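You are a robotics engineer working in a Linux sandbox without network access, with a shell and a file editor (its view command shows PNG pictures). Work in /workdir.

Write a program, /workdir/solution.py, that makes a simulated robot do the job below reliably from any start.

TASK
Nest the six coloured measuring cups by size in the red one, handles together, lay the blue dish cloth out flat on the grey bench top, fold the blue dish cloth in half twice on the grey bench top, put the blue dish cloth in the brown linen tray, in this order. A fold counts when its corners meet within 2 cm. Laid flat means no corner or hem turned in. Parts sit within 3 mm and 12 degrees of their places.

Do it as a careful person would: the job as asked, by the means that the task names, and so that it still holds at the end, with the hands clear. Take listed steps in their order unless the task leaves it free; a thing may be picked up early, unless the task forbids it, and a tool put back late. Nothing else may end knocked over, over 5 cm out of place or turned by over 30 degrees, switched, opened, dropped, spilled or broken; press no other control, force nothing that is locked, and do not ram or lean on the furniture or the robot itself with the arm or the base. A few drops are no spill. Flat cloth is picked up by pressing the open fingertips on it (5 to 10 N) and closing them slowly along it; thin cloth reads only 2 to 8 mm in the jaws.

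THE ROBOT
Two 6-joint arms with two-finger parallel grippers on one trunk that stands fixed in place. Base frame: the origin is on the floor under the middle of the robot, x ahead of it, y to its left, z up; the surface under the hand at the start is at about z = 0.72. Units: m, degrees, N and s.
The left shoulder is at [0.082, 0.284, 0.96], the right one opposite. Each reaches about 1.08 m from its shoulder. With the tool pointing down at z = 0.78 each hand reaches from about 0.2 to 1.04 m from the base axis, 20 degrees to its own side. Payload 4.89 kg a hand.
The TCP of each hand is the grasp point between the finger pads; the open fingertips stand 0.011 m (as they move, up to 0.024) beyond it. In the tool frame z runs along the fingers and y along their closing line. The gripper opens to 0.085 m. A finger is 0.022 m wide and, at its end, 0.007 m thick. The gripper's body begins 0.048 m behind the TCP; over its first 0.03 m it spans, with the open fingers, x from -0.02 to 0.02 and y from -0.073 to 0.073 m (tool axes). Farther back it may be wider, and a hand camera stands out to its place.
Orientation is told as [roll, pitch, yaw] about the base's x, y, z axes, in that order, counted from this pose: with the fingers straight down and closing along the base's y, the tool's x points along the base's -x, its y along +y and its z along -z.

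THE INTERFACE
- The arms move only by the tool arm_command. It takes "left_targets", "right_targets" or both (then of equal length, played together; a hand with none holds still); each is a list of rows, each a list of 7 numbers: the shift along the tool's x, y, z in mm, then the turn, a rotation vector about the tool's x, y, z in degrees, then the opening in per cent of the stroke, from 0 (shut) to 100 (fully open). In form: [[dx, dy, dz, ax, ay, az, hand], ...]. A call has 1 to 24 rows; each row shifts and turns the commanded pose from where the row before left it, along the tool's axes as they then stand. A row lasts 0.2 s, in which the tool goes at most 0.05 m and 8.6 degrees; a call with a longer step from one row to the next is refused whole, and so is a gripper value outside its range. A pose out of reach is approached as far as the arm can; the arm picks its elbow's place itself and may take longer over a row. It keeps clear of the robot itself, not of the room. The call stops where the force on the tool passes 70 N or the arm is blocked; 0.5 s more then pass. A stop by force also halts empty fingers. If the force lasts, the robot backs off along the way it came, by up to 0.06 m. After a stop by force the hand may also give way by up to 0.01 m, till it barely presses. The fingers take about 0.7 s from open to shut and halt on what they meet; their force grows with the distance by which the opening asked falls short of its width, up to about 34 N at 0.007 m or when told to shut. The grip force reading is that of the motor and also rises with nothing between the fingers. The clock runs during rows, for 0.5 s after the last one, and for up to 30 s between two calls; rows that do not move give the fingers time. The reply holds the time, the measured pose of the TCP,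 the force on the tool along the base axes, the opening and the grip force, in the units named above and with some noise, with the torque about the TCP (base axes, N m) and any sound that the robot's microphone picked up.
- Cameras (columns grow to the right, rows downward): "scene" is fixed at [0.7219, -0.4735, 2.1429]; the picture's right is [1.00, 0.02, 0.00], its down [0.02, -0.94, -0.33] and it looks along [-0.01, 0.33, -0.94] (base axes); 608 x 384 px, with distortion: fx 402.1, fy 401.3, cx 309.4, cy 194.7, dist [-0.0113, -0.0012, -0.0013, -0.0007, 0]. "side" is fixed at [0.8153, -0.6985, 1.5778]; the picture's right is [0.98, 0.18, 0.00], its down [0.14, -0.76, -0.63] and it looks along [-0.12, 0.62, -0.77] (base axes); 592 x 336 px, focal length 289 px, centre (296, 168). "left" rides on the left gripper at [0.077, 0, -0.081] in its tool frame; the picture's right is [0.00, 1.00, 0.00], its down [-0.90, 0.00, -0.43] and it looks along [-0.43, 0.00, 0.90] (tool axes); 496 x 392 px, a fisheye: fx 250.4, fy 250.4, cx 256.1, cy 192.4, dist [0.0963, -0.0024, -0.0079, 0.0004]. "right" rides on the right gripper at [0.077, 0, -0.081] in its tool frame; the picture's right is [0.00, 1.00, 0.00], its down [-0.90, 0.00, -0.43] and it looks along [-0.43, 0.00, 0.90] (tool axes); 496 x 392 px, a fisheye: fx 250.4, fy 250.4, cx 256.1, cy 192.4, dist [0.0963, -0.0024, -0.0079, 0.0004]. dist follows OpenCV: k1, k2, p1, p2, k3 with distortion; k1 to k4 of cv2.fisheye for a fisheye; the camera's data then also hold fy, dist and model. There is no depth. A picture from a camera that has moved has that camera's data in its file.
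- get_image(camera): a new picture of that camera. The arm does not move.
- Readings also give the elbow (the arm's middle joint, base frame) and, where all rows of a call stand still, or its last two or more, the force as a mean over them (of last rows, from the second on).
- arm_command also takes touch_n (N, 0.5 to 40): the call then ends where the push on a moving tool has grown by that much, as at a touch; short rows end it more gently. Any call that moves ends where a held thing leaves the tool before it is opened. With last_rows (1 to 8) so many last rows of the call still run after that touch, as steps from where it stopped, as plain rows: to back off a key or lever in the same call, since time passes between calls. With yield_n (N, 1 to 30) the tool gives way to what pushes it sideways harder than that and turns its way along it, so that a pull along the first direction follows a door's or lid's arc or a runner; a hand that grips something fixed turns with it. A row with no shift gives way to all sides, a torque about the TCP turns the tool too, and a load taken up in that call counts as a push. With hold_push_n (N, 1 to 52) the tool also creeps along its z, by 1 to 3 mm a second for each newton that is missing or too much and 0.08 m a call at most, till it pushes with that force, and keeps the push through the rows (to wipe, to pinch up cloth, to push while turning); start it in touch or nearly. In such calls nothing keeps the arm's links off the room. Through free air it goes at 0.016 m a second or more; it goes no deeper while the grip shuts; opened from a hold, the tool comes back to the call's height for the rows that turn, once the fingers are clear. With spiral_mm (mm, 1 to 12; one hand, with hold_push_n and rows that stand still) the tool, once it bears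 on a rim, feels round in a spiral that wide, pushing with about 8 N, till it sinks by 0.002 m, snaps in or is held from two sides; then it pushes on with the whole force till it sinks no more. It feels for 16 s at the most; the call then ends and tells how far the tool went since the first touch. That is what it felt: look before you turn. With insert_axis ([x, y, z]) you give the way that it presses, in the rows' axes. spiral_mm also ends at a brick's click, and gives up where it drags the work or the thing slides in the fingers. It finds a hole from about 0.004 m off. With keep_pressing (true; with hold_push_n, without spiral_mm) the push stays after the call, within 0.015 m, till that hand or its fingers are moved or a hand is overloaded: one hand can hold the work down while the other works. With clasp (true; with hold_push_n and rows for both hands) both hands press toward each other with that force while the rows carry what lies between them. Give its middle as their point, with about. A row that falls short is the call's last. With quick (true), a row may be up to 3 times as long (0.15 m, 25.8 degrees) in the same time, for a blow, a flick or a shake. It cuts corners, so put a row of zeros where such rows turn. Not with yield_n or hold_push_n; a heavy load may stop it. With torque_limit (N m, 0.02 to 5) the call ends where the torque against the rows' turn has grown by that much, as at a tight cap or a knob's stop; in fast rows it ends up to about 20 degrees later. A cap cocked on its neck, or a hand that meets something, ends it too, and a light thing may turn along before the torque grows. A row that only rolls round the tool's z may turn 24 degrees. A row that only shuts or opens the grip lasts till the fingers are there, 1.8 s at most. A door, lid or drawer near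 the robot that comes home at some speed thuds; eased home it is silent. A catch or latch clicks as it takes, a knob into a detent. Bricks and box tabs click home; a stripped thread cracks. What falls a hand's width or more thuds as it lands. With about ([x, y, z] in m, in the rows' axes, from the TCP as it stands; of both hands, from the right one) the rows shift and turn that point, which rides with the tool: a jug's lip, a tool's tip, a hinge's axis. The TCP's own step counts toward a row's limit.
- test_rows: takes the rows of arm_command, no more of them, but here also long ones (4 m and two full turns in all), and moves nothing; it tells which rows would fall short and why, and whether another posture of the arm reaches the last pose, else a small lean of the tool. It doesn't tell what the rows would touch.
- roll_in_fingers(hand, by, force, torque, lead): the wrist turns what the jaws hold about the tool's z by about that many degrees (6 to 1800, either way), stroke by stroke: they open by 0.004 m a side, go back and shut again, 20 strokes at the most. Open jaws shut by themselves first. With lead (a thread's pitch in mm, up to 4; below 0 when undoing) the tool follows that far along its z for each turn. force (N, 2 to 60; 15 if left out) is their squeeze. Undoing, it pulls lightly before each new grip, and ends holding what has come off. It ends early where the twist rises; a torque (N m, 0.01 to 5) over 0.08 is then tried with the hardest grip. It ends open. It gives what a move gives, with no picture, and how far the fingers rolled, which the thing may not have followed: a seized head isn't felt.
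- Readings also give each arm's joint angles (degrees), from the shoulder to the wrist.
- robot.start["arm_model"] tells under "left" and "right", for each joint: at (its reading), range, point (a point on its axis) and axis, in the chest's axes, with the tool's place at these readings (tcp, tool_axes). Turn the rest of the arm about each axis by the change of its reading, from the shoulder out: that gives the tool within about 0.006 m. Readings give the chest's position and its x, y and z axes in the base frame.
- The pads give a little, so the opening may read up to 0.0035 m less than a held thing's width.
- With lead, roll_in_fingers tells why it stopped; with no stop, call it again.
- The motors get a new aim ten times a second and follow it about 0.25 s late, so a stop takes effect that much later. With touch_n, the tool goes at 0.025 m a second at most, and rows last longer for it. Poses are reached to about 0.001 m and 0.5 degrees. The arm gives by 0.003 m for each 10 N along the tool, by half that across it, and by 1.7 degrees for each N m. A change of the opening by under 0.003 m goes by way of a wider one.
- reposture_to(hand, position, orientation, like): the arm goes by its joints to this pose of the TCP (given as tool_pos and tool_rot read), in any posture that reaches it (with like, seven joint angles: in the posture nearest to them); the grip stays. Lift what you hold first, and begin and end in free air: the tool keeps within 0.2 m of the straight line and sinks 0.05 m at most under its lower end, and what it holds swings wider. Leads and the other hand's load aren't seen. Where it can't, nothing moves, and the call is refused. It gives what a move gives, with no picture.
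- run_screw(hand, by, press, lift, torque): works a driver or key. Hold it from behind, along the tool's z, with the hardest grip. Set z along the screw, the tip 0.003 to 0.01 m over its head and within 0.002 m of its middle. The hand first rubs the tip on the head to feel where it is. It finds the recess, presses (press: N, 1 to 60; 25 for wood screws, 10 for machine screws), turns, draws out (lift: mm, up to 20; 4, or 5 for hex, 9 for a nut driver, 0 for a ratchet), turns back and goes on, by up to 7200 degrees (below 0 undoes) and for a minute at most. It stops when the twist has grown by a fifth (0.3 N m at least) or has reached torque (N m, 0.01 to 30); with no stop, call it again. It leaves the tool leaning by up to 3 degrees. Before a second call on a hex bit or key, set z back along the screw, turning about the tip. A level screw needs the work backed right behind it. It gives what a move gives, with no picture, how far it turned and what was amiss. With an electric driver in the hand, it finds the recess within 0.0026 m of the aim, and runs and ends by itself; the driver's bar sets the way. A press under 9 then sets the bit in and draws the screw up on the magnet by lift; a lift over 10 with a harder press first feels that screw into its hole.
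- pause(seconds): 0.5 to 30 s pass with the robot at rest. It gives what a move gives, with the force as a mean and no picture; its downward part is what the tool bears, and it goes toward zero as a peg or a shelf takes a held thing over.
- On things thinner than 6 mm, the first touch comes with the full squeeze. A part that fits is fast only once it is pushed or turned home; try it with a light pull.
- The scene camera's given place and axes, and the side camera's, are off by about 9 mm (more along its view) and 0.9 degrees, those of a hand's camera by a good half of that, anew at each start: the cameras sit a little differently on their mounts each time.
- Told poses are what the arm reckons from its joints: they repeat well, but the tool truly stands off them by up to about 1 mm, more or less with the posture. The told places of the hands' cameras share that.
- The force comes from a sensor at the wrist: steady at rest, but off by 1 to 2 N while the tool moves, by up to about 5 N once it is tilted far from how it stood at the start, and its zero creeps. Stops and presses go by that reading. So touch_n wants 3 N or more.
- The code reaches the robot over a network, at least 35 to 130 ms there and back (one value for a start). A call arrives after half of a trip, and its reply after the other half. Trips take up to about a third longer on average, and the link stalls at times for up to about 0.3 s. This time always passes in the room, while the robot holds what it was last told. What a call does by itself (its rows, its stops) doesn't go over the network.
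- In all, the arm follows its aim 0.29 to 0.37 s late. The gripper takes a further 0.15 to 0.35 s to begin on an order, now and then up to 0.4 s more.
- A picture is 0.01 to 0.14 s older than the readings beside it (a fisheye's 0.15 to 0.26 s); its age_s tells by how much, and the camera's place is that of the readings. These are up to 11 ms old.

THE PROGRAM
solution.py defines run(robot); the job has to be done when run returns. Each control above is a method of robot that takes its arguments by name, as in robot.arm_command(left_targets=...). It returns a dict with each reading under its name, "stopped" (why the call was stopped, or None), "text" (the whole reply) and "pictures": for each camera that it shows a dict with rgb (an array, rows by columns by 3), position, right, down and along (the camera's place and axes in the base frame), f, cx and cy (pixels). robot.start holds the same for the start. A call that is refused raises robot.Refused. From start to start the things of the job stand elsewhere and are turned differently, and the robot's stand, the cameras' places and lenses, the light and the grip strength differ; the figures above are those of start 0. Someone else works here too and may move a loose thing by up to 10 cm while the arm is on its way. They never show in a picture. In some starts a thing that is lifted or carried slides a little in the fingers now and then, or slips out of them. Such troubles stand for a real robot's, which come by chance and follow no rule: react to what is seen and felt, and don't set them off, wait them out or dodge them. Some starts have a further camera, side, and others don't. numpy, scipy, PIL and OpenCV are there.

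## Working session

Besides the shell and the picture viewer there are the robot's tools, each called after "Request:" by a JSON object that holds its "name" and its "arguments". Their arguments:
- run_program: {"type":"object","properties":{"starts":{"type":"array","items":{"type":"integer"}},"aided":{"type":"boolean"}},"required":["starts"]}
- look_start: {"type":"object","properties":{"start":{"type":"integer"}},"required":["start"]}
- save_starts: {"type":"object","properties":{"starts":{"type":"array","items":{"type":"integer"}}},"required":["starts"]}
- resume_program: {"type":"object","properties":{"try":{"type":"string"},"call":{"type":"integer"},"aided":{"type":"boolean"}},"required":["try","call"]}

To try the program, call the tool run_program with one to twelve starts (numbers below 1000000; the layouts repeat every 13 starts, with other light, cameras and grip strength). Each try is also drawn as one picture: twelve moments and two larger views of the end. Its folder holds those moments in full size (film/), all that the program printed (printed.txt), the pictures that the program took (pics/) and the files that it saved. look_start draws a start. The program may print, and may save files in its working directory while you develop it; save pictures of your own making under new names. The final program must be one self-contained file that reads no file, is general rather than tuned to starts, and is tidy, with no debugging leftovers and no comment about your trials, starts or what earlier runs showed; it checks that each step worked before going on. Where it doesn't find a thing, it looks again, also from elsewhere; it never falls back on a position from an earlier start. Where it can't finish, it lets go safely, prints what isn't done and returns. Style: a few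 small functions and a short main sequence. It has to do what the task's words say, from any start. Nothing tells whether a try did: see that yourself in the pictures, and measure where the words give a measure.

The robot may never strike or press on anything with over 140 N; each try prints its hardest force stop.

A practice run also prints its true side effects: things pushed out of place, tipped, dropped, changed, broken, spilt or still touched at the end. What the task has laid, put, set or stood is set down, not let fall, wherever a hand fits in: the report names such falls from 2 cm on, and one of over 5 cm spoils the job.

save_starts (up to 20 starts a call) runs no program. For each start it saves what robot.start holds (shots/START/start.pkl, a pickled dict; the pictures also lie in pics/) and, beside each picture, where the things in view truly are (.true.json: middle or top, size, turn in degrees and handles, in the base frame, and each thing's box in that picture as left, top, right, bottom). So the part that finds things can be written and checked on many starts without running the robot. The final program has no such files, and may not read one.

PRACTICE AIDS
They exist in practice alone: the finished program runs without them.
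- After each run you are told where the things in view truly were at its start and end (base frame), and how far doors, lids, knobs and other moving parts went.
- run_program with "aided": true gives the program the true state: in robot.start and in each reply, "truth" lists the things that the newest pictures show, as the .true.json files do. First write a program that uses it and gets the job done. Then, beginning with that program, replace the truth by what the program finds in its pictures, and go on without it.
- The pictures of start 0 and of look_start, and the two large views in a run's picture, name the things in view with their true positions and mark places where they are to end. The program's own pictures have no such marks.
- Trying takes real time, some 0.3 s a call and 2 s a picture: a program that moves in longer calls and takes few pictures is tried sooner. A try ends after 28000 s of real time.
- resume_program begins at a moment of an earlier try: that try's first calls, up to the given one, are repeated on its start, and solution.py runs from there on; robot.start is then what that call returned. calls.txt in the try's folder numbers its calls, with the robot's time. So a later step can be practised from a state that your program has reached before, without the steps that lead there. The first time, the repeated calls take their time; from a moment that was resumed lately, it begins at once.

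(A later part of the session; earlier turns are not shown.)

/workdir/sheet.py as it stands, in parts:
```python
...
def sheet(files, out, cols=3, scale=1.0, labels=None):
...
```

```bash
cd /workdir && ls && wc -l src/*.py && cat src/base.py src/cam.py src/reach.py
```

```text
lib0.py
logsheet.py
pics
runs
sheet.py
shots
solution.py
src
start0
view
  101 src/base.py
   72 src/calib.py
   51 src/cam.py
   30 src/dbg.py
   56 src/exp1.py
   66 src/exp2.py
  106 src/exp3.py
   61 src/exp4.py
   25 src/reach.py
  568 total
import time

import cv2
import numpy as np
from scipy import ndimage, optimize
from scipy.spatial.transform import Rotation as Rot

HANDS = ("left", "right")
DOWN = np.diag([-1.0, 1.0, -1.0])      # tool axes with the fingers straight down
UP = np.array([0.0, 0.0, 1.0])
STROKE = 0.085


def unit(v):
    v = np.asarray(v, float)
    return v / max(np.linalg.norm(v), 1e-12)


def wrap(deg):
    return (deg + 180.0) % 360.0 - 180.0


def turn(axis, deg):
    return Rot.from_rotvec(unit(axis) * np.radians(deg)).as_matrix()


def down(yaw=0.0, pitch=0.0, roll=0.0):
    """Tool axes for an orientation told as the robot tells it."""
    return Rot.from_euler("xyz", [roll, pitch, yaw], degrees=True).as_matrix() @ DOWN


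def tip_reach(gap):
    """How far the fingertips stand beyond the TCP at this opening."""
    sine = 0.651 - (STROKE - gap) / 0.1143
    return 0.011 + 0.05715 * (np.sqrt(1 - sine ** 2) - 0.759)


class Arms:
    """Moves of both hands to poses in the base frame."""

    def __init__(self, robot):
        self.robot = robot
        self.now = robot.start
        self.gap = {h: min(self.now[h + "_finger_gap"], STROKE) for h in HANDS}

    def pos(self, hand):
        return np.array(self.now[hand + "_tool_pos"], float)

    def rot(self, hand):
        roll, pitch, yaw = self.now[hand + "_tool_rot"]
        return down(yaw, pitch, roll)

    def force(self, hand):
        return np.array(self.now[hand + "_force"], float)

    def width(self, hand):
        return self.now[hand + "_finger_gap"]

    def rows(self, paths, step, spin):
        """Rows that take each hand through its (position, axes, gap) waypoints, in step with the other."""
        state = {h: (self.pos(h), self.rot(h), self.gap[h]) for h in paths}
        rows = {h: [] for h in paths}
        for k in range(max(len(path) for path in paths.values())):
            legs, count = {}, 1
            for h, path in paths.items():
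                p0, r0, g0 = state[h]
                p1, r1, g1 = path[k] if k < len(path) else (None, None, None)
                p1 = p0 if p1 is None else np.asarray(p1, float)
                r1 = r0 if r1 is None else r1
                g1 = g0 if g1 is None else g1
                vec = Rot.from_matrix(r0.T @ r1).as_rotvec()
                legs[h] = (p1 - p0, r0, vec, g1)
                state[h] = (p1, r1, g1)
                count = max(count, int(np.ceil(max(np.linalg.norm(p1 - p0) / step,
                                                   np.degrees(np.linalg.norm(vec)) / spin))))
            for h, (shift, r0, vec, gap) in legs.items():
                for i in range(count):
                    axes = r0 @ Rot.from_rotvec(vec * i / count).as_matrix()
                    row = [*(axes.T @ shift * 1000 / count), *(np.degrees(vec) / count),
                           np.clip(gap / STROKE * 100, 0, 100)]
                    rows[h].append([round(float(v), 4) for v in row])
        return rows, {h: state[h][2] for h in paths}

    def move(self, paths, step=0.045, spin=8.4, **options):
        """Plays the waypoints; returns why the robot stopped, or None."""
        rows, gaps = self.rows(paths, step, spin)
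        total = len(next(iter(rows.values())))
        for first in range(0, total, 24):
            self.now = self.robot.arm_command(
                **{h + "_targets": r[first:first + 24] for h, r in rows.items()}, **options)
            if self.now["stopped"]:
                break
        self.gap.update(gaps)
        return self.now["stopped"]

    def go(self, hand, pos=None, rot=None, gap=None, **options):
        return self.move({hand: [(pos, rot, gap)]}, **options)

    def picture(self, camera):
        self.shot = self.robot.get_image(camera=camera)
        return self.shot["pictures"][camera]


class View:
    """One picture with its camera."""

    def __init__(self, picture):
        self.rgb = np.asarray(picture["rgb"])
        self.pos = np.array(picture["position"], float)
        axes = np.array([picture["right"], picture["down"], picture["along"]], float).T
        self.axes = Rot.from_matrix(axes).as_matrix()
        self.focal = np.array([picture["f"], picture.get("fy", picture["f"])], float)
        self.centre = np.array([picture["cx"], picture["cy"]], float)
        self.dist = np.array(picture.get("dist", np.zeros(5)), float)
        self.fisheye = picture.get("model") == "fisheye"

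    def pixels(self, points):
        """Where points of the base frame show in the picture."""
        q = (np.asarray(points, float) - self.pos) @ self.axes
        k = self.dist
        if self.fisheye:
            r = np.maximum(np.hypot(q[..., 0], q[..., 1]), 1e-9)
            t = np.minimum(np.arctan2(r, q[..., 2]), 1.45)
            t2 = t * t
            flat = q[..., :2] * (t * (1 + t2 * (k[0] + t2 * (k[1] + t2 * (k[2] + t2 * k[3])))) / r)[..., None]
        else:
            x, y = (q[..., i] / np.maximum(q[..., 2], 1e-3) for i in (0, 1))
            r2 = np.minimum(x * x + y * y, 2.5)
            gain = 1 + r2 * (k[0] + r2 * (k[1] + r2 * k[4]))
            flat = np.stack([x * gain + 2 * k[2] * x * y + k[3] * (r2 + 2 * x * x),
                             y * gain + k[2] * (r2 + 2 * y * y) + 2 * k[3] * x * y], -1)
        return flat * self.focal + self.centre

    def rays(self, pixels):
        """Directions in the base frame of these pixels."""
        pixels = np.asarray(pixels, float)
        matrix = np.array([[self.focal[0], 0, self.centre[0]], [0, self.focal[1], self.centre[1]], [0, 0, 1]])
        undo = cv2.fisheye.undistortPoints if self.fisheye else cv2.undistortPoints
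        flat = undo(pixels.reshape(-1, 1, 2), matrix, self.dist).reshape(-1, 2)
        q = np.c_[flat, np.ones(len(flat))]
        q /= np.linalg.norm(q, axis=1, keepdims=True)
        return (q @ self.axes.T).reshape(*pixels.shape[:-1], 3)

    def on_plane(self, pixels, z):
        """The points at height z that these pixels show."""
        rays = self.rays(pixels)
        return self.pos + rays * ((z - self.pos[2]) / np.minimum(rays[..., 2:], -1e-3))

    def sample(self, points, image=None):
        """The picture's values at a grid of points; black outside the picture."""
        uv = self.pixels(points).astype(np.float32)
        return cv2.remap(self.rgb if image is None else image, uv[..., 0], uv[..., 1], cv2.INTER_LINEAR)


ARM_BASE = {"left": np.array([0.06, 0.42, 0.96]), "right": np.array([0.06, -0.42, 0.96])}
FULL_STRETCH = 0.807                   # shoulder to first wrist joint, elbow still a little bent


def stretch(hand, pos, rot):
    """Distance from the shoulder to the first wrist joint with the tool at this pose."""
    wrist = np.asarray(pos) - 0.242 * rot[:, 2] - ARM_BASE[hand]
    swing = np.arcsin(min(0.134 / np.hypot(*wrist[:2]), 1.0))
    heading = np.arctan2(wrist[1], wrist[0]) + (swing if hand == "left" else -swing)
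    ahead = np.array([np.cos(heading), np.sin(heading), 0.0])
    link = unit(np.cross(rot[:, 2], np.cross(UP, ahead)))
    first = wrist - 0.1 * link
    return np.hypot(first @ ahead, first[2])


def leaned(hand, pos, rot, most=60):
    """The orientation nearest to rot, leaned outward as far as the arm needs to reach pos."""
    out = unit((np.asarray(pos) - ARM_BASE[hand]) * [1, 1, 0])
    for angle in range(0, most + 1, 2):
        tilted = turn(np.cross(out, UP), angle) @ rot
        if stretch(hand, pos, tilted) < FULL_STRETCH:
            break
    return tilted
```

```bash
cd /workdir && cat src/calib.py src/dbg.py src/exp3.py src/exp4.py && cat sheet.py logsheet.py
```

```text
def brightness_at(image, uv):
    return ndimage.map_coordinates(image, [uv[..., 1], uv[..., 0]], order=1, mode="nearest")


def pad_outline(gap):
    """Points on the outline of the open finger pads (tool frame), each with a point just inside it."""
    g, tip = gap / 2, tip_reach(gap)
    edges = [((0.011, g + 0.001, tip), (0.011, g + 0.006, tip), (0, 0, -1), 5),
             ((0.009, g, tip), (-0.009, g, tip), (0, 1, 0), 8),
             ((-0.011, g, tip - 0.003), (-0.011, g, tip - 0.034), (1, 0, 0), 14),
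             ((0.011, g + PAD, tip - 0.001), (0.011, g + PAD, tip - 0.007), (0, -1, 0), 4)]
    points, along, inward = [], [], []
    for side in (np.array([1, 1, 1]), np.array([1, -1, 1])):
        for a, b, inside, count in edges:
            points.append(np.linspace(a, b, count) * side)
            along.append(np.tile(unit(np.subtract(b, a)) * side, (count, 1)))
            inward.append(np.tile(inside * side, (count, 1)))
    return np.vstack(points), np.vstack(along), np.vstack(inward)


def edge_normals(view, points, along, inward):
    """Pixels of outline points, and the picture directions that lead outward across the outline."""
    uv = view.pixels(points)
    tangent = view.pixels(points + 1e-4 * along) - uv
    normal = tangent[:, ::-1] * [1, -1] / np.maximum(np.linalg.norm(tangent, axis=1, keepdims=True), 1e-12)
    inside = view.pixels(points + 1e-4 * inward) - uv
    return uv, -normal * np.sign(np.sum(normal * inside, axis=1, keepdims=True))


PAD = 0.007


def find_mount(picture, gap):
    """The hand camera's true place on its tool (shift, turn), from where the open fingers show."""
    view = View(picture)
    light = cv2.GaussianBlur(view.rgb.max(axis=2).astype(np.float32), (0, 0), 0.8)
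    points, along, inward = pad_outline(gap)

    def outline(mount):
        view.pos, view.axes = mounted(np.zeros(3), np.eye(3), mount)
        return edge_normals(view, points, along, inward)

    def contrast(mount):
        uv, normal = outline(mount)
        return np.log((brightness_at(light, uv + 2.5 * normal) + 5) / (brightness_at(light, uv - 2.5 * normal) + 5)).clip(-1, 0.7).sum()

    span = np.arange(-0.012, 0.0121, 0.0015)
    mount = max((np.array([x, y, z, 0, 0, 0]) for x in span for y in span for z in span[::2]), key=contrast)
    steps = np.arange(-4, 4.1, 0.25)
    for _ in range(4):
        uv, normal = outline(mount)
        slope = np.gradient(brightness_at(light, uv[:, None] + steps[:, None] * normal[:, None]), axis=1)
        slope = np.maximum(slope - 0.5 * slope.max(axis=1, keepdims=True), 1e-9)
        seen = uv + normal * (slope @ steps / slope.sum(axis=1))[:, None]

        def misfit(m):
            return np.r_[np.sum((outline(m)[0] - seen) * normal, axis=1), m[:3] / 0.004 * 0.5, m[3:] / 0.006 * 0.5]

        fit = optimize.least_squares(misfit, mount, loss="soft_l1", f_scale=0.4, x_scale=1e-3)
        mount = fit.x
    return mount, np.median(np.abs(fit.fun[:-6])), fit.fun[:-6]


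CAMERA_AT = np.array([0.077, 0.0, -0.081])
CAMERA_AXES = Rot.from_euler("xz", [-25.5, 90], degrees=True).as_matrix()


def mounted(pos, rot, mount):
    """Place and axes of a hand camera for a tool pose and the camera's offset on its mount."""
    return pos + rot @ (CAMERA_AT + mount[:3]), rot @ Rot.from_rotvec(mount[3:]).as_matrix() @ CAMERA_AXES

import pickle
LOG = []
def say(*a):
    with open('out.txt', 'a') as f:
        print(*[np.round(x, 4).tolist() if isinstance(x, (np.ndarray, float)) else x for x in a], file=f)
def cloth(arms):
    for th in getattr(arms, 'shot', arms.now).get('truth', []):
        if th['name'] == 'blue dish cloth':
            return th
def thing(arms, name):
    for th in arms.robot.start.get('truth', []) + getattr(arms, 'shot', {}).get('truth', []):
        if th['name'] == name:
            return th
def snap(arms, cam, tag):
    p = arms.picture(cam)
    LOG.append((tag, cam, {**arms.now, **arms.shot}))
    c = cloth(arms)
    say('pic', len(LOG) - 1, tag, cam, arms.now['time_s'], c and (c['own_corners'], c['lies_open'], c['top_z']))
    pickle.dump(LOG, open('log.pkl', 'wb'))
    return c
_move = Arms.move
def _checked(self, paths, **k):
    s = _move(self, paths, **k)
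    for h, path in paths.items():
        goal = [p for p, _, _ in path if p is not None]
        if 'touch_n' not in k and (s or (goal and np.linalg.norm(goal[-1] - self.pos(h)) > 0.012)):
            say('!!SHORT', h, self.now['time_s'], np.array(goal[-1] if goal else [0]), self.pos(h), s, self.now['text'][:200].replace('\n', '|'))
    return s
Arms.move = _checked
TABLE = 0.72
STILL = [(None, None, None)]
def yaw_for(d, prefer=0):
    y = np.degrees(np.arctan2(d[1], d[0])) - 90
    return prefer + (y - prefer + 90) % 180 - 90
def pinch_many(arms, spots, gap=0.04, force=7, n=6):
    z = TABLE + tip_reach(gap)
    arms.move({h: [([xy[0], xy[1], 0.82], down(yaw), gap), ([xy[0], xy[1], z + 0.005], None, None)] for h, (xy, yaw) in spots.items()})
    pc = gap / STROKE * 100
    rows = [[0, 0, 0, 0, 0, 0, pc]] * 2 + [[0, 0, 0, 0, 0, 0, float(v)] for v in np.linspace(pc, 0, n + 1)[1:]] + [[0] * 7]
    for h in spots:
        t = arms.now['time_s']
        arms.now = arms.robot.arm_command(**{h + '_targets': rows}, hold_push_n=force); arms.gap[h] = 0
        say('pinch', h, arms.width(h), arms.pos(h), arms.force(h), arms.now['time_s'] - t, arms.now['stopped'])
    return all(arms.width(h) > 0.0005 for h in spots)
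def blue(rgb):
    f = cv2.GaussianBlur(rgb, (0, 0), 0.7).astype(np.float32) + 3
    return (np.log(f[..., 2] / f[..., 0]) > 0.55).astype(np.uint8) * 255
def exposure(view, k):
    g = np.stack(np.meshgrid(np.arange(-60, 61), np.arange(-60, 61), indexing='ij'), -1) / 1000
    pts = np.dstack([g + k[:2], np.full(g.shape[:2], k[2])])
    m = view.sample(pts, blue(view.rgb))
    m = cv2.morphologyEx(m, cv2.MORPH_CLOSE, cv2.getStructuringElement(cv2.MORPH_ELLIPSE, (23, 23))) > 100
    disc = np.linalg.norm(g, axis=2) < 0.04
    if not (m & disc).any(): return 1, np.array([1., 0, 0])
    return (m & disc).sum() / disc.sum(), unit(np.r_[g[m & disc].mean(0), 0])
def look(arms, hand, at, height, yaw, tag, other=None):
    r = down(yaw) @ turn([0, 1, 0], 8)
    p = np.array([at[0], at[1], TABLE + height]) - r @ [0.077, 0, -0.081]
    arms.move({hand: [(p, leaned(hand, p, r), STROKE)] + STILL * 2, **(other or {})})
    c = snap(arms, hand, tag)
    return c, View(arms.shot['pictures'][hand])
def both_lay(arms, x0, yc, span0, tag):
    xm = 0.86
    P = {h: np.array([xm, yc + s * span0 / 2, 1.08]) for h, s in (('left', 1), ('right', -1))}
    arms.move({h: [(arms.pos(h) + [0, 0, 0.08], None, None), (P[h], leaned(h, P[h], down(0)), None)] + STILL * 3 for h in HANDS}, step=0.035)
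    f0 = (np.array(arms.now['right_mean force']) - arms.now['left_mean force'])[1]
    for i in range(10):
        arms.move({'left': [(arms.pos('left') + [0, 0.005, 0], None, None)] + STILL * 3, 'right': [(arms.pos('right') - [0, 0.005, 0], None, None)] + STILL * 3})
        f = (np.array(arms.now['right_mean force']) - arms.now['left_mean force'])[1]
        say('span', np.linalg.norm(arms.pos('left') - arms.pos('right')), f0, f)
        if f - f0 > 2.0: break
    snap(arms, 'side' if 'side' in arms.robot.start['pictures'] else 'scene', tag + 'hang')
    ys = {'left': arms.pos('left')[1] - 0.003, 'right': arms.pos('right')[1] + 0.003}
    xe = x0 + 0.04
    arms.move({h: [([xm, y, 1.02], None, None), ([xe + 0.10, y, 0.82], down(0), None), ([xe + 0.03, y, 0.765], None, None), ([xe, y, 0.752], None, None)] for h, y in ys.items()}, step=0.03)
    arms.move({h: [(None, None, 0.035)] + STILL for h in HANDS})
    arms.move({h: [([xe, y, 0.85], None, None)] for h, y in ys.items()})
def run(robot):
    t0 = time.time()
    arms = Arms(robot)
    rng = np.random.default_rng(int(robot.start['left_tool_pos'][0] * 1e4))
    c = cloth(arms); b = thing(arms, 'grey bench top')['top']; x0 = b[0] - 0.345
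    tr = thing(arms, 'linen tray'); a = np.radians(tr['yaw'])
    yc = (b[1] + 0.1675 + tr['top'][1] + 0.11 * (abs(np.cos(a)) + abs(np.sin(a)))) / 2
    say('x0', x0, 'yc', yc)
    m = np.array(c['centre'])
    arms.move({'left': [([0.55, 0.25, 1.12], down(0, -60), None)] + STILL * 2, 'right': [([0.55, -0.3, 1.12], down(0, -60), None)]})
    snap(arms, 'left', 'room'); snap(arms, 'right', 'room')
    park = {'left': [([0.55, 0.36, 1.0], down(0), None)], 'right': [([0.5, -0.36, 1.0], down(0), None)]}
    c, v = look(arms, 'left', m, 0.36, 0, 'heap', {'right': park['right']})
    held = 3
    for attempt in range(3):
        oc = np.array(c['own_corners'])
        ex = [exposure(v, k) for k in oc]
        say('exposure', [round(e[0], 2) for e in ex])
        if attempt:
            held = min(range(4), key=lambda i: abs(ex[i][0] - 0.2) + (i == held) * 0.1 + (stretch('right', [*oc[i][:2], 0.8], down()) > 0.8) + (oc[i][2] < 0.715))
        d = ex[held][1]; g = oc[held] + 0.025 * d
        arms.move({'left': park['left']})
        if not pinch_many(arms, {'right': (g, yaw_for(d))}, gap=0.05):
            arms.go('right', arms.pos('right') + [0, 0, 0.1], gap=0.05)
            c, v = look(arms, 'left', c['centre'], 0.4, 0, 'again', {'right': park['right']})
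            continue
        yaw = float(rng.choice([0, 90, -90])); say('held', held, 'd', d, 'grip yaw', yaw_for(d), 'hang yaw', yaw)
        top = np.array([0.84, yc, 1.19]); end = np.array([0.43, yc - 0.03, 0.79])
        arms.move({'right': [(arms.pos('right') + [0, 0, 0.1], None, None), (top, leaned('right', top, down(yaw)), None)] + STILL * 4}, step=0.04)
        snap(arms, 'side' if 'side' in robot.start['pictures'] else 'scene', 'hang')
        arms.move({'right': [(top + [0, 0, -0.05], None, None), ([0.55, yc - 0.02, 0.88], None, None), (end, turn([-0.5, 1, 0], -25) @ down(yaw), None)]}, step=0.03)
        c, v = look(arms, 'left', [0.68, yc + 0.02], 0.38, 90 if False else 0, 'kite')
        oc = np.array(c['own_corners'])
        sides = [(held + 1) % 4, (held + 3) % 4]
        ex = {i: exposure(v, oc[i]) for i in sides}
        say('sides', {i: round(e[0], 2) for i, e in ex.items()}, np.linalg.norm(oc[sides[0]] - oc[sides[1]]))
        i = min(sides, key=lambda i: abs(ex[i][0] - 0.22))
        d = ex[i][1]; g = oc[i] + 0.025 * d
        ok = 0.1 < ex[i][0] < 0.42 and np.linalg.norm(oc[sides[0]] - oc[sides[1]]) > 0.05 and stretch('left', [*g[:2], 0.82], down()) < 0.8 and oc[i][2] < 0.735 and abs(g[1] - yc) < 0.165
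        if ok and pinch_many(arms, {'left': (g, yaw_for(d))}, gap=0.04):
            both_lay(arms, x0, yc, 0.21, 'one')
            c, v = look(arms, 'left', [x0 + 0.2, yc], 0.42, 0, 'lay1', {'right': park['right']})
            if c['lies_open'] > 0.75: break
        else:
            arms.move({'left': [(arms.pos('left') + [0, 0, 0.05], None, None)] + park['left']})
            arms.move({'right': [([x0 + 0.06, yc - 0.05, 0.76], down(yaw), None), (None, None, 0.04)] + STILL + [([x0 + 0.06, yc - 0.05, 0.9], None, None)]})
            c, v = look(arms, 'left', c['centre'], 0.4, 0, 'again', {'right': park['right']})
    if c['lies_open'] > 0.75:
        oc = np.array(c['own_corners'])
        far = sorted(np.argsort(-oc[:, 0])[:2], key=lambda i: -oc[i][1])
        spots = {}
        for h, i in zip(HANDS, far):
            d = exposure(v, oc[i])[1]
            spots[h] = (oc[i] + 0.025 * d, yaw_for(d))
        if pinch_many(arms, spots):
            both_lay(arms, x0, yc, 0.24, 'two')
            c, v = look(arms, 'left', [x0 + 0.2, yc], 0.42, 0, 'lay2', {'right': park['right']})
    print('real', round(time.time() - t0), c['lies_open'])
TABLE = 0.72
STILL = [(None, None, None)]
def yaw_for(d, prefer=0):
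    y = np.degrees(np.arctan2(d[1], d[0])) - 90
    return prefer + (y - prefer + 90) % 180 - 90
def look(arms, hand, at, height, yaw, tag, other=None):
    r = down(yaw) @ turn([0, 1, 0], 8)
    p = np.array([at[0], at[1], TABLE + height]) - r @ [0.077, 0, -0.081]
    arms.move({hand: [(p, leaned(hand, p, r), STROKE)] + STILL * 2, **(other or {})})
    c = snap(arms, hand, tag)
    return c, View(arms.shot['pictures'][hand])
def raw(arms, hand, rows, **k):
    arms.now = arms.robot.arm_command(**{hand + '_targets': rows}, **k); arms.gap[hand] = rows[-1][6] / 100 * STROKE
def test(arms, i, j, mode, a, b, gap, tilt=0, force=7, n=6):
    """corner i, held edge towards corner j"""
    oc = np.array(cloth(arms)['own_corners']); k = oc[i]
    e = unit((oc[j] - k) * [1, 1, 0]); w = np.cross(UP, e); w *= np.sign(w @ (oc.mean(0) - k))
    hand = 'left' if k[1] > oc[:, 1].mean() else 'right'
    g = k + a * e + b * w
    d = {'along': e, 'across': w, 'bis': unit(e + w)}[mode]
    R = down(yaw_for(d))
    z = TABLE + tip_reach(gap)
    if mode != 'along' and tilt:
        R = turn(np.cross(UP, d), -tilt) @ R     # inner finger higher
        z += gap / 2 * np.sin(np.radians(abs(tilt)))
    g[2] = z
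    arms.move({hand: [([g[0], g[1], 0.82], R, gap), (g + [0, 0, 0.005], None, None)]})
    pc = gap / STROKE * 100
    raw(arms, hand, [[0, 0, 0, 0, 0, 0, pc]] * 2 + [[0, 0, 0, 0, 0, 0, float(v)] for v in np.linspace(pc, 0, n + 1)[1:]] + [[0] * 7], hold_push_n=force)
    p = arms.pos(hand); w0 = arms.width(hand)
    s = arms.move({hand: [(p + [0, 0, 0.06] + 0.012 * unit(e + w), None, None)] + STILL}, step=0.02)
    c = snap(arms, hand, 'up')
    rel = np.array(c['own_corners'][i]) - arms.pos(hand) + [0, 0, 0.024]
    say('TEST', i, mode, a, b, gap, tilt, force, n, 'width', w0, arms.width(hand), 'corner rel tip (e,w,z)', np.array([rel @ e, rel @ w, rel[2]]), s)
    arms.move({hand: [(p + [0, 0, 0.002], None, None)]}, step=0.02)
    raw(arms, hand, [[0] * 7] + [[0, 0, 0, 0, 0, 0, float(v)] for v in np.linspace(0, pc, 5)[1:]], hold_push_n=3)
    arms.move({hand: [(arms.pos(hand) + [0, 0, 0.07], None, None)] + STILL})
    c = snap(arms, hand, 'rel')
    rel = np.array(c['own_corners'][i]) - k
    say('   after', np.array([rel @ e, rel @ w, rel[2]]), c['lies_open'])
    s = 1 if hand == 'left' else -1
    arms.go(hand, [0.55, 0.3 * s, 0.9], down(0))
def run(robot):
    robot.start = {**robot.start, **robot.pause(seconds=0.5)}
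    arms = Arms(robot)
    c = snap(arms, 'left', 'start'); oc = np.array(c['own_corners'])
    P = {'left': oc[1] + [-0.035, -0.035, 0], 'right': oc[2] + [-0.03, 0.04, 0]}
    arms.move({h: [([p[0], p[1], 0.85], down(0), 0.02), ([p[0], p[1], 0.75], None, None)] for h, p in P.items()})
    pc = 0.02 / STROKE * 100
    arms.now = robot.arm_command(left_targets=[[0] * 6 + [pc]] * 2 + [[-10, -3, 0, 0, 0, 0, pc]] * 8, right_targets=[[0] * 6 + [pc]] * 2 + [[-10, 3, 0, 0, 0, 0, pc]] * 1 + [[-10, 0, 0, 0, 0, 0, pc]] * 7, hold_push_n=3)
    say('slide', arms.now['stopped'], arms.pos('left'), arms.pos('right'), arms.force('left'), arms.force('right'))
    arms.move({h: [(arms.pos(h) + [0, 0, 0.1], None, None)] for h in HANDS})
    c, v = look(arms, 'left', [0.58, -0.03], 0.42, 0, 'slid', {'right': [([0.5, -0.36, 1.0], down(0), None)]})
    arms.go('left', [0.55, 0.3, 0.9], down(0))
    test(arms, 2, 1, 'along', 0.025, 0.008, 0.04)
    test(arms, 0, 3, 'along', 0.020, 0.008, 0.03)
    test(arms, 3, 0, 'across', 0.012, 0.012, 0.04, tilt=2)
    test(arms, 2, 1, 'along', 0.015, 0.008, 0.05)
    test(arms, 0, 3, 'bis', 0.010, 0.010, 0.04, tilt=2)
    test(arms, 3, 0, 'along', 0.03, 0.002, 0.05)
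    c, v = look(arms, 'left', [0.58, -0.03], 0.42, 0, 'end')
import sys, cv2, numpy as np, glob
def sheet(files, out, cols=3, scale=1.0, labels=None):
    ims=[]
    for i,f in enumerate(files):
        im=cv2.imread(f) if isinstance(f,str) else f
        im=cv2.resize(im,None,fx=scale,fy=scale,interpolation=cv2.INTER_CUBIC if scale>1 else cv2.INTER_AREA)
        lab=labels[i] if labels else (f.split('/')[-1][:-4] if isinstance(f,str) else str(i))
        cv2.putText(im,lab,(4,16),0,0.5,(0,0,255),1,cv2.LINE_AA)
        ims.append(im)
    h=max(i.shape[0] for i in ims); w=max(i.shape[1] for i in ims)
    rows=-(-len(ims)//cols)
    big=np.zeros((rows*h,cols*w,3),np.uint8)
    for k,im in enumerate(ims):
        big[k//cols*h:k//cols*h+im.shape[0],k%cols*w:k%cols*w+im.shape[1]]=im
    cv2.imwrite(out,big)
if __name__=='__main__':
    sheet(sys.argv[4:],sys.argv[1],int(sys.argv[2]),float(sys.argv[3]))
import sys,pickle,cv2
from sheet import sheet
out,cols,scale=sys.argv[1],int(sys.argv[2]),float(sys.argv[3])
tags=None if sys.argv[4]=='all' else sys.argv[4].split(',')
ims=[];labs=[]
for d in sys.argv[5:]:
    for i,(tag,cam,r) in enumerate(pickle.load(open(d+'/log.pkl','rb'))):
        if tags is None or tag in tags or tag+':'+cam in tags or any(t.endswith('*') and tag.startswith(t[:-1]) for t in tags):
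            im=r['pictures'][cam]['rgb'][:,:,::-1].copy()
            if im.shape[1]>500: im=im[:,(im.shape[1]-496)//2:][:,:496].copy()
            ims.append(im);labs.append(f"{d.split('start')[-1]} #{i} {tag} {cam}")
sheet(ims,out,cols,scale,labs)
```

```bash
cd /workdir && ls start0 start0/pics shots/0 shots/0/pics runs runs/005_start7 && cat shots/0/pics/*scene.true.json | head -c 6000
```

```text
runs:
002_start0
003_start0
004_start1
004_start8
004_start9
005_start0
005_start1
005_start11
005_start12
005_start2
005_start3
005_start6
005_start7
005_start8
005_start9
006_start7

runs/005_start7:
calls.txt
film
film.png
log.pkl
out.txt
pics
printed.txt
solution.py

shots/0:
pics
start.pkl

shots/0/pics:
000_left.json
000_left.png
000_left.true.json
000_right.json
000_right.png
000_right.true.json
000_scene.json
000_scene.png
000_scene.true.json
000_side.json
000_side.png
000_side.true.json

start0:
pics

start0/pics:
000_left.json
000_left.png
000_right.json
000_right.png
000_scene.json
000_scene.png
000_side.json
000_side.png
{"time_s": 0.0, "things": [{"name": "orange nesting cup", "centre": [0.797, 0.457, 0.748], "size": [0.137, 0.078, 0.056], "yaw": 177.0, "tilt": 0, "foot_top_z": [0.72, 0.776], "box": [318, 87, 351, 109]}, {"name": "yellow nesting cup", "centre": [0.599, 0.431, 0.758], "size": [0.133, 0.07, 0.056], "yaw": -48.0, "tilt": 12, "foot_top_z": [0.716, 0.8], "box": [271, 86, 297, 107]}, {"name": "green nesting cup", "centre": [0.904, 0.325, 0.76], "size": [0.129, 0.062, 0.056], "yaw": 19.0, "tilt": 0, "foot_top_z": [0.732, 0.788], "box": [347, 116, 379, 137]}, {"name": "blue nesting cup", "centre": [0.723, 0.336, 0.76], "size": [0.125, 0.054, 0.056], "yaw": -90.0, "tilt": 0, "foot_top_z": [0.732, 0.788], "box": [309, 105, 323, 134]}, {"name": "purple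 nesting cup", "centre": [0.671, 0.255, 0.76], "size": [0.121, 0.046, 0.056], "yaw": 90.0, "tilt": 0, "foot_top_z": [0.732, 0.788], "box": [295, 123, 308, 157]}, {"name": "blue dish cloth", "centre": [0.705, -0.099, 0.743], "corners": [[0.627, -0.202, 0.737], [0.799, -0.118, 0.721], [0.766, 0.028, 0.721], [0.627, -0.169, 0.737]], "top_z": 0.794, "own_corners": [[0.649, -0.088, 0.721], [0.642, -0.199, 0.721], [0.696, -0.16, 0.721], [0.766, 0.028, 0.721]], "lies_open": 0.22, "box": [285, 200, 335, 261]}, {"name": "grey bench top", "top": [0.889, -0.04, 0.72], "size": [1.21, 0.69], "yaw": -90.0}, {"name": "linen tray", "top": [0.818, -0.374, 0.725], "size": [0.21, 0.21], "yaw": -75.0}, {"name": "drying board", "centre": [0.744, 0.295, 0.726], "size": [0.25, 0.335, 0.012], "yaw": -90.0, "tilt": 0, "foot_top_z": [0.72, 0.732], "box": [277, 107, 364, 166]}, {"name": "red nesting cup", "centre": [0.775, 0.245, 0.76], "size": [0.141, 0.086, 0.056], "yaw": 90.0, "tilt": 0, "foot_top_z": [0.732, 0.788], "box": [318, 124, 341, 162]}, {"name": "brown linen tray", "centre": [0.818, -0.374, 0.735], "size": [0.22, 0.22, 0.03], "yaw": -75.0, "tilt": 0, "foot_top_z": [0.72, 0.75], "box": [302, 271, 381, 352]}]}
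```

View /workdir/start0/pics/000_scene.png

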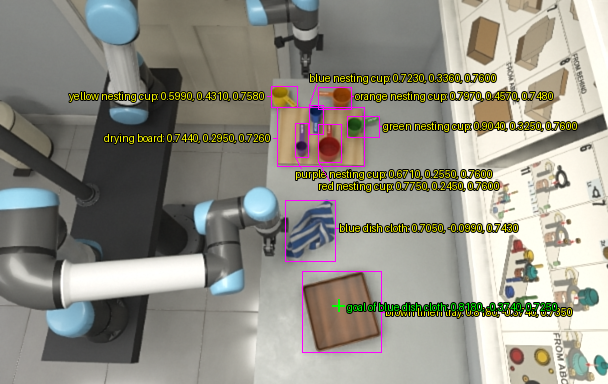

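View /workdir/start0/pics/000_left.png

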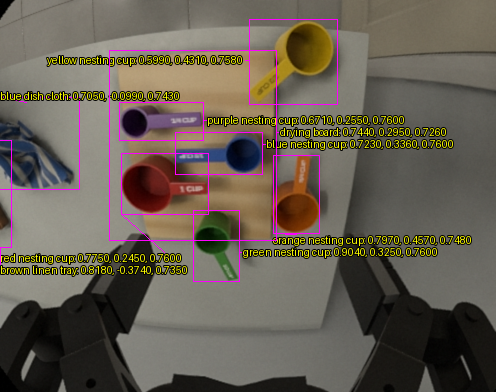

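```bash
cd /workdir && python logsheet.py view/a.png 5 0.7 'lay1,lay2' runs/005_start* && python logsheet.py view/b.png 5 0.7 'heap' runs/005_start* && cat runs/005_start7/calls.txt | cut -c1-110 | head -50
```

```text
1 2.9 s arm_command
2 3.0 s get_image
3 3.1 s get_image
4 6.2 s arm_command
5 6.3 s get_image
6 9.3 s arm_command
7 12.7 s arm_command
8 17.1 s arm_command
9 21.3 s arm_command
10 21.4 s get_image
11 26.4 s arm_command
12 29.6 s arm_command
13 29.7 s get_image
14 32.1 s arm_command
15 36.1 s arm_command
16 40.9 s arm_command
17 42.5 s arm_command
18 44.1 s arm_command
19 45.7 s arm_command
20 47.3 s arm_command
21 47.4 s get_image
22 52.4 s arm_command
23 54.0 s arm_command
24 55.5 s arm_command
25 58.3 s arm_command
26 58.4 s get_image
27 61.2 s arm_command
28 69.8 s arm_command
29 74.0 s arm_command
30 78.0 s arm_command
31 79.5 s arm_command
32 79.7 s get_image
33 84.5 s arm_command
34 86.2 s arm_command
35 87.6 s arm_command
36 90.4 s arm_command
37 90.6 s get_image
```

View /workdir/view/a.png

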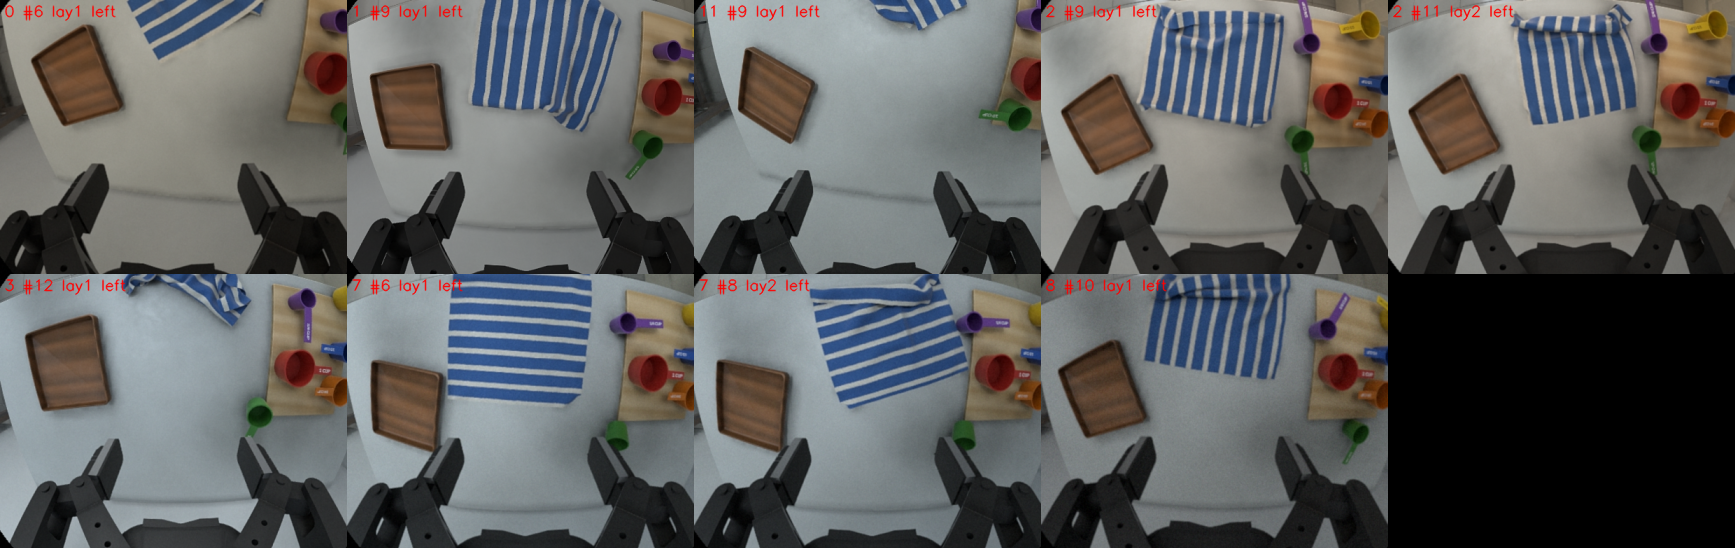

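View /workdir/view/b.png

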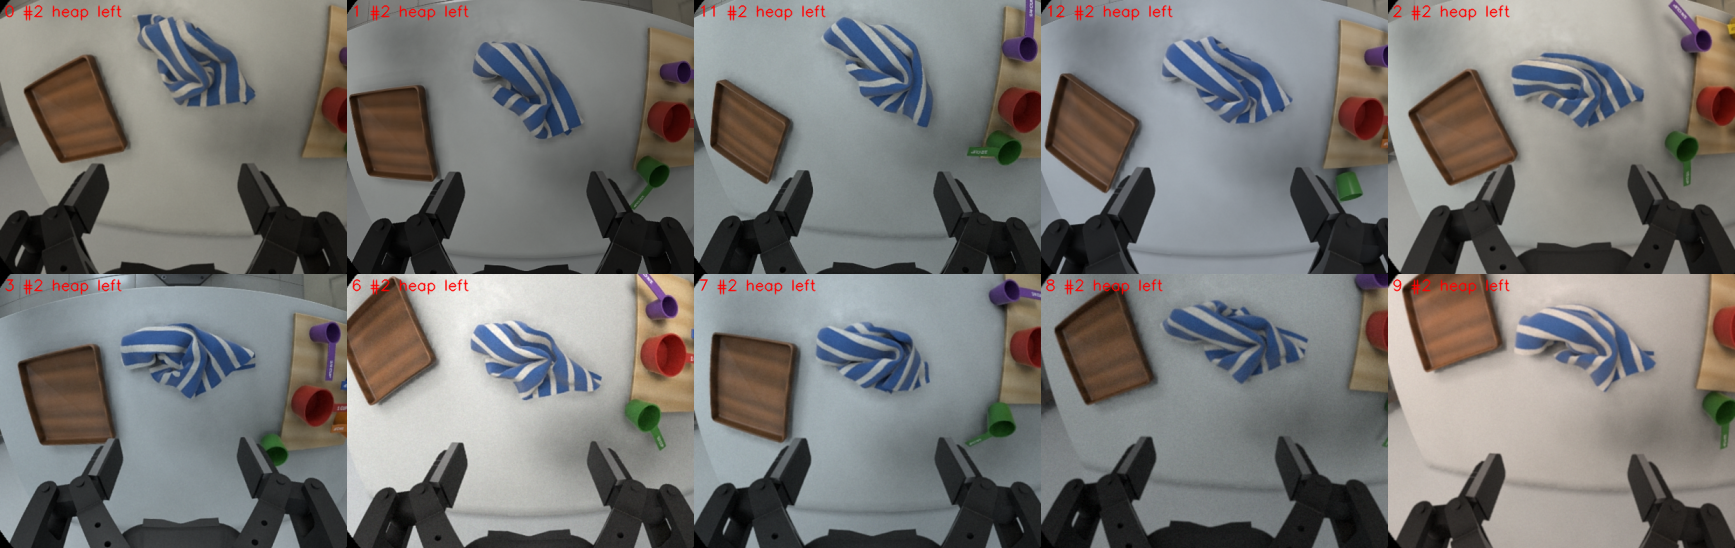

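```bash
cd /workdir
cat > /tmp/fing.py <<'EOF'
import sys; sys.path.insert(0,'/workdir')
from lib0 import *
import pickle
from sheet import sheet
ims=[]
for n,h in ((3,'left'),(6,'right'),(9,'right'),(11,'left')):
    s=pickle.load(open(f'shots/{n}/start.pkl','rb'))
    p=s['pictures'][h]
    im=p['rgb'][:,:,::-1].astype(np.float32)
    im=(255*(im/255)**0.5).astype(np.uint8)
    ims.append(np.hstack([im[215:345,70:180],im[215:345,325:435]]))
sheet(ims,'view/a.png',2,4,[str(i) for i in range(4)])
EOF
python /tmp/fing.py
```

```text
(no output)
```

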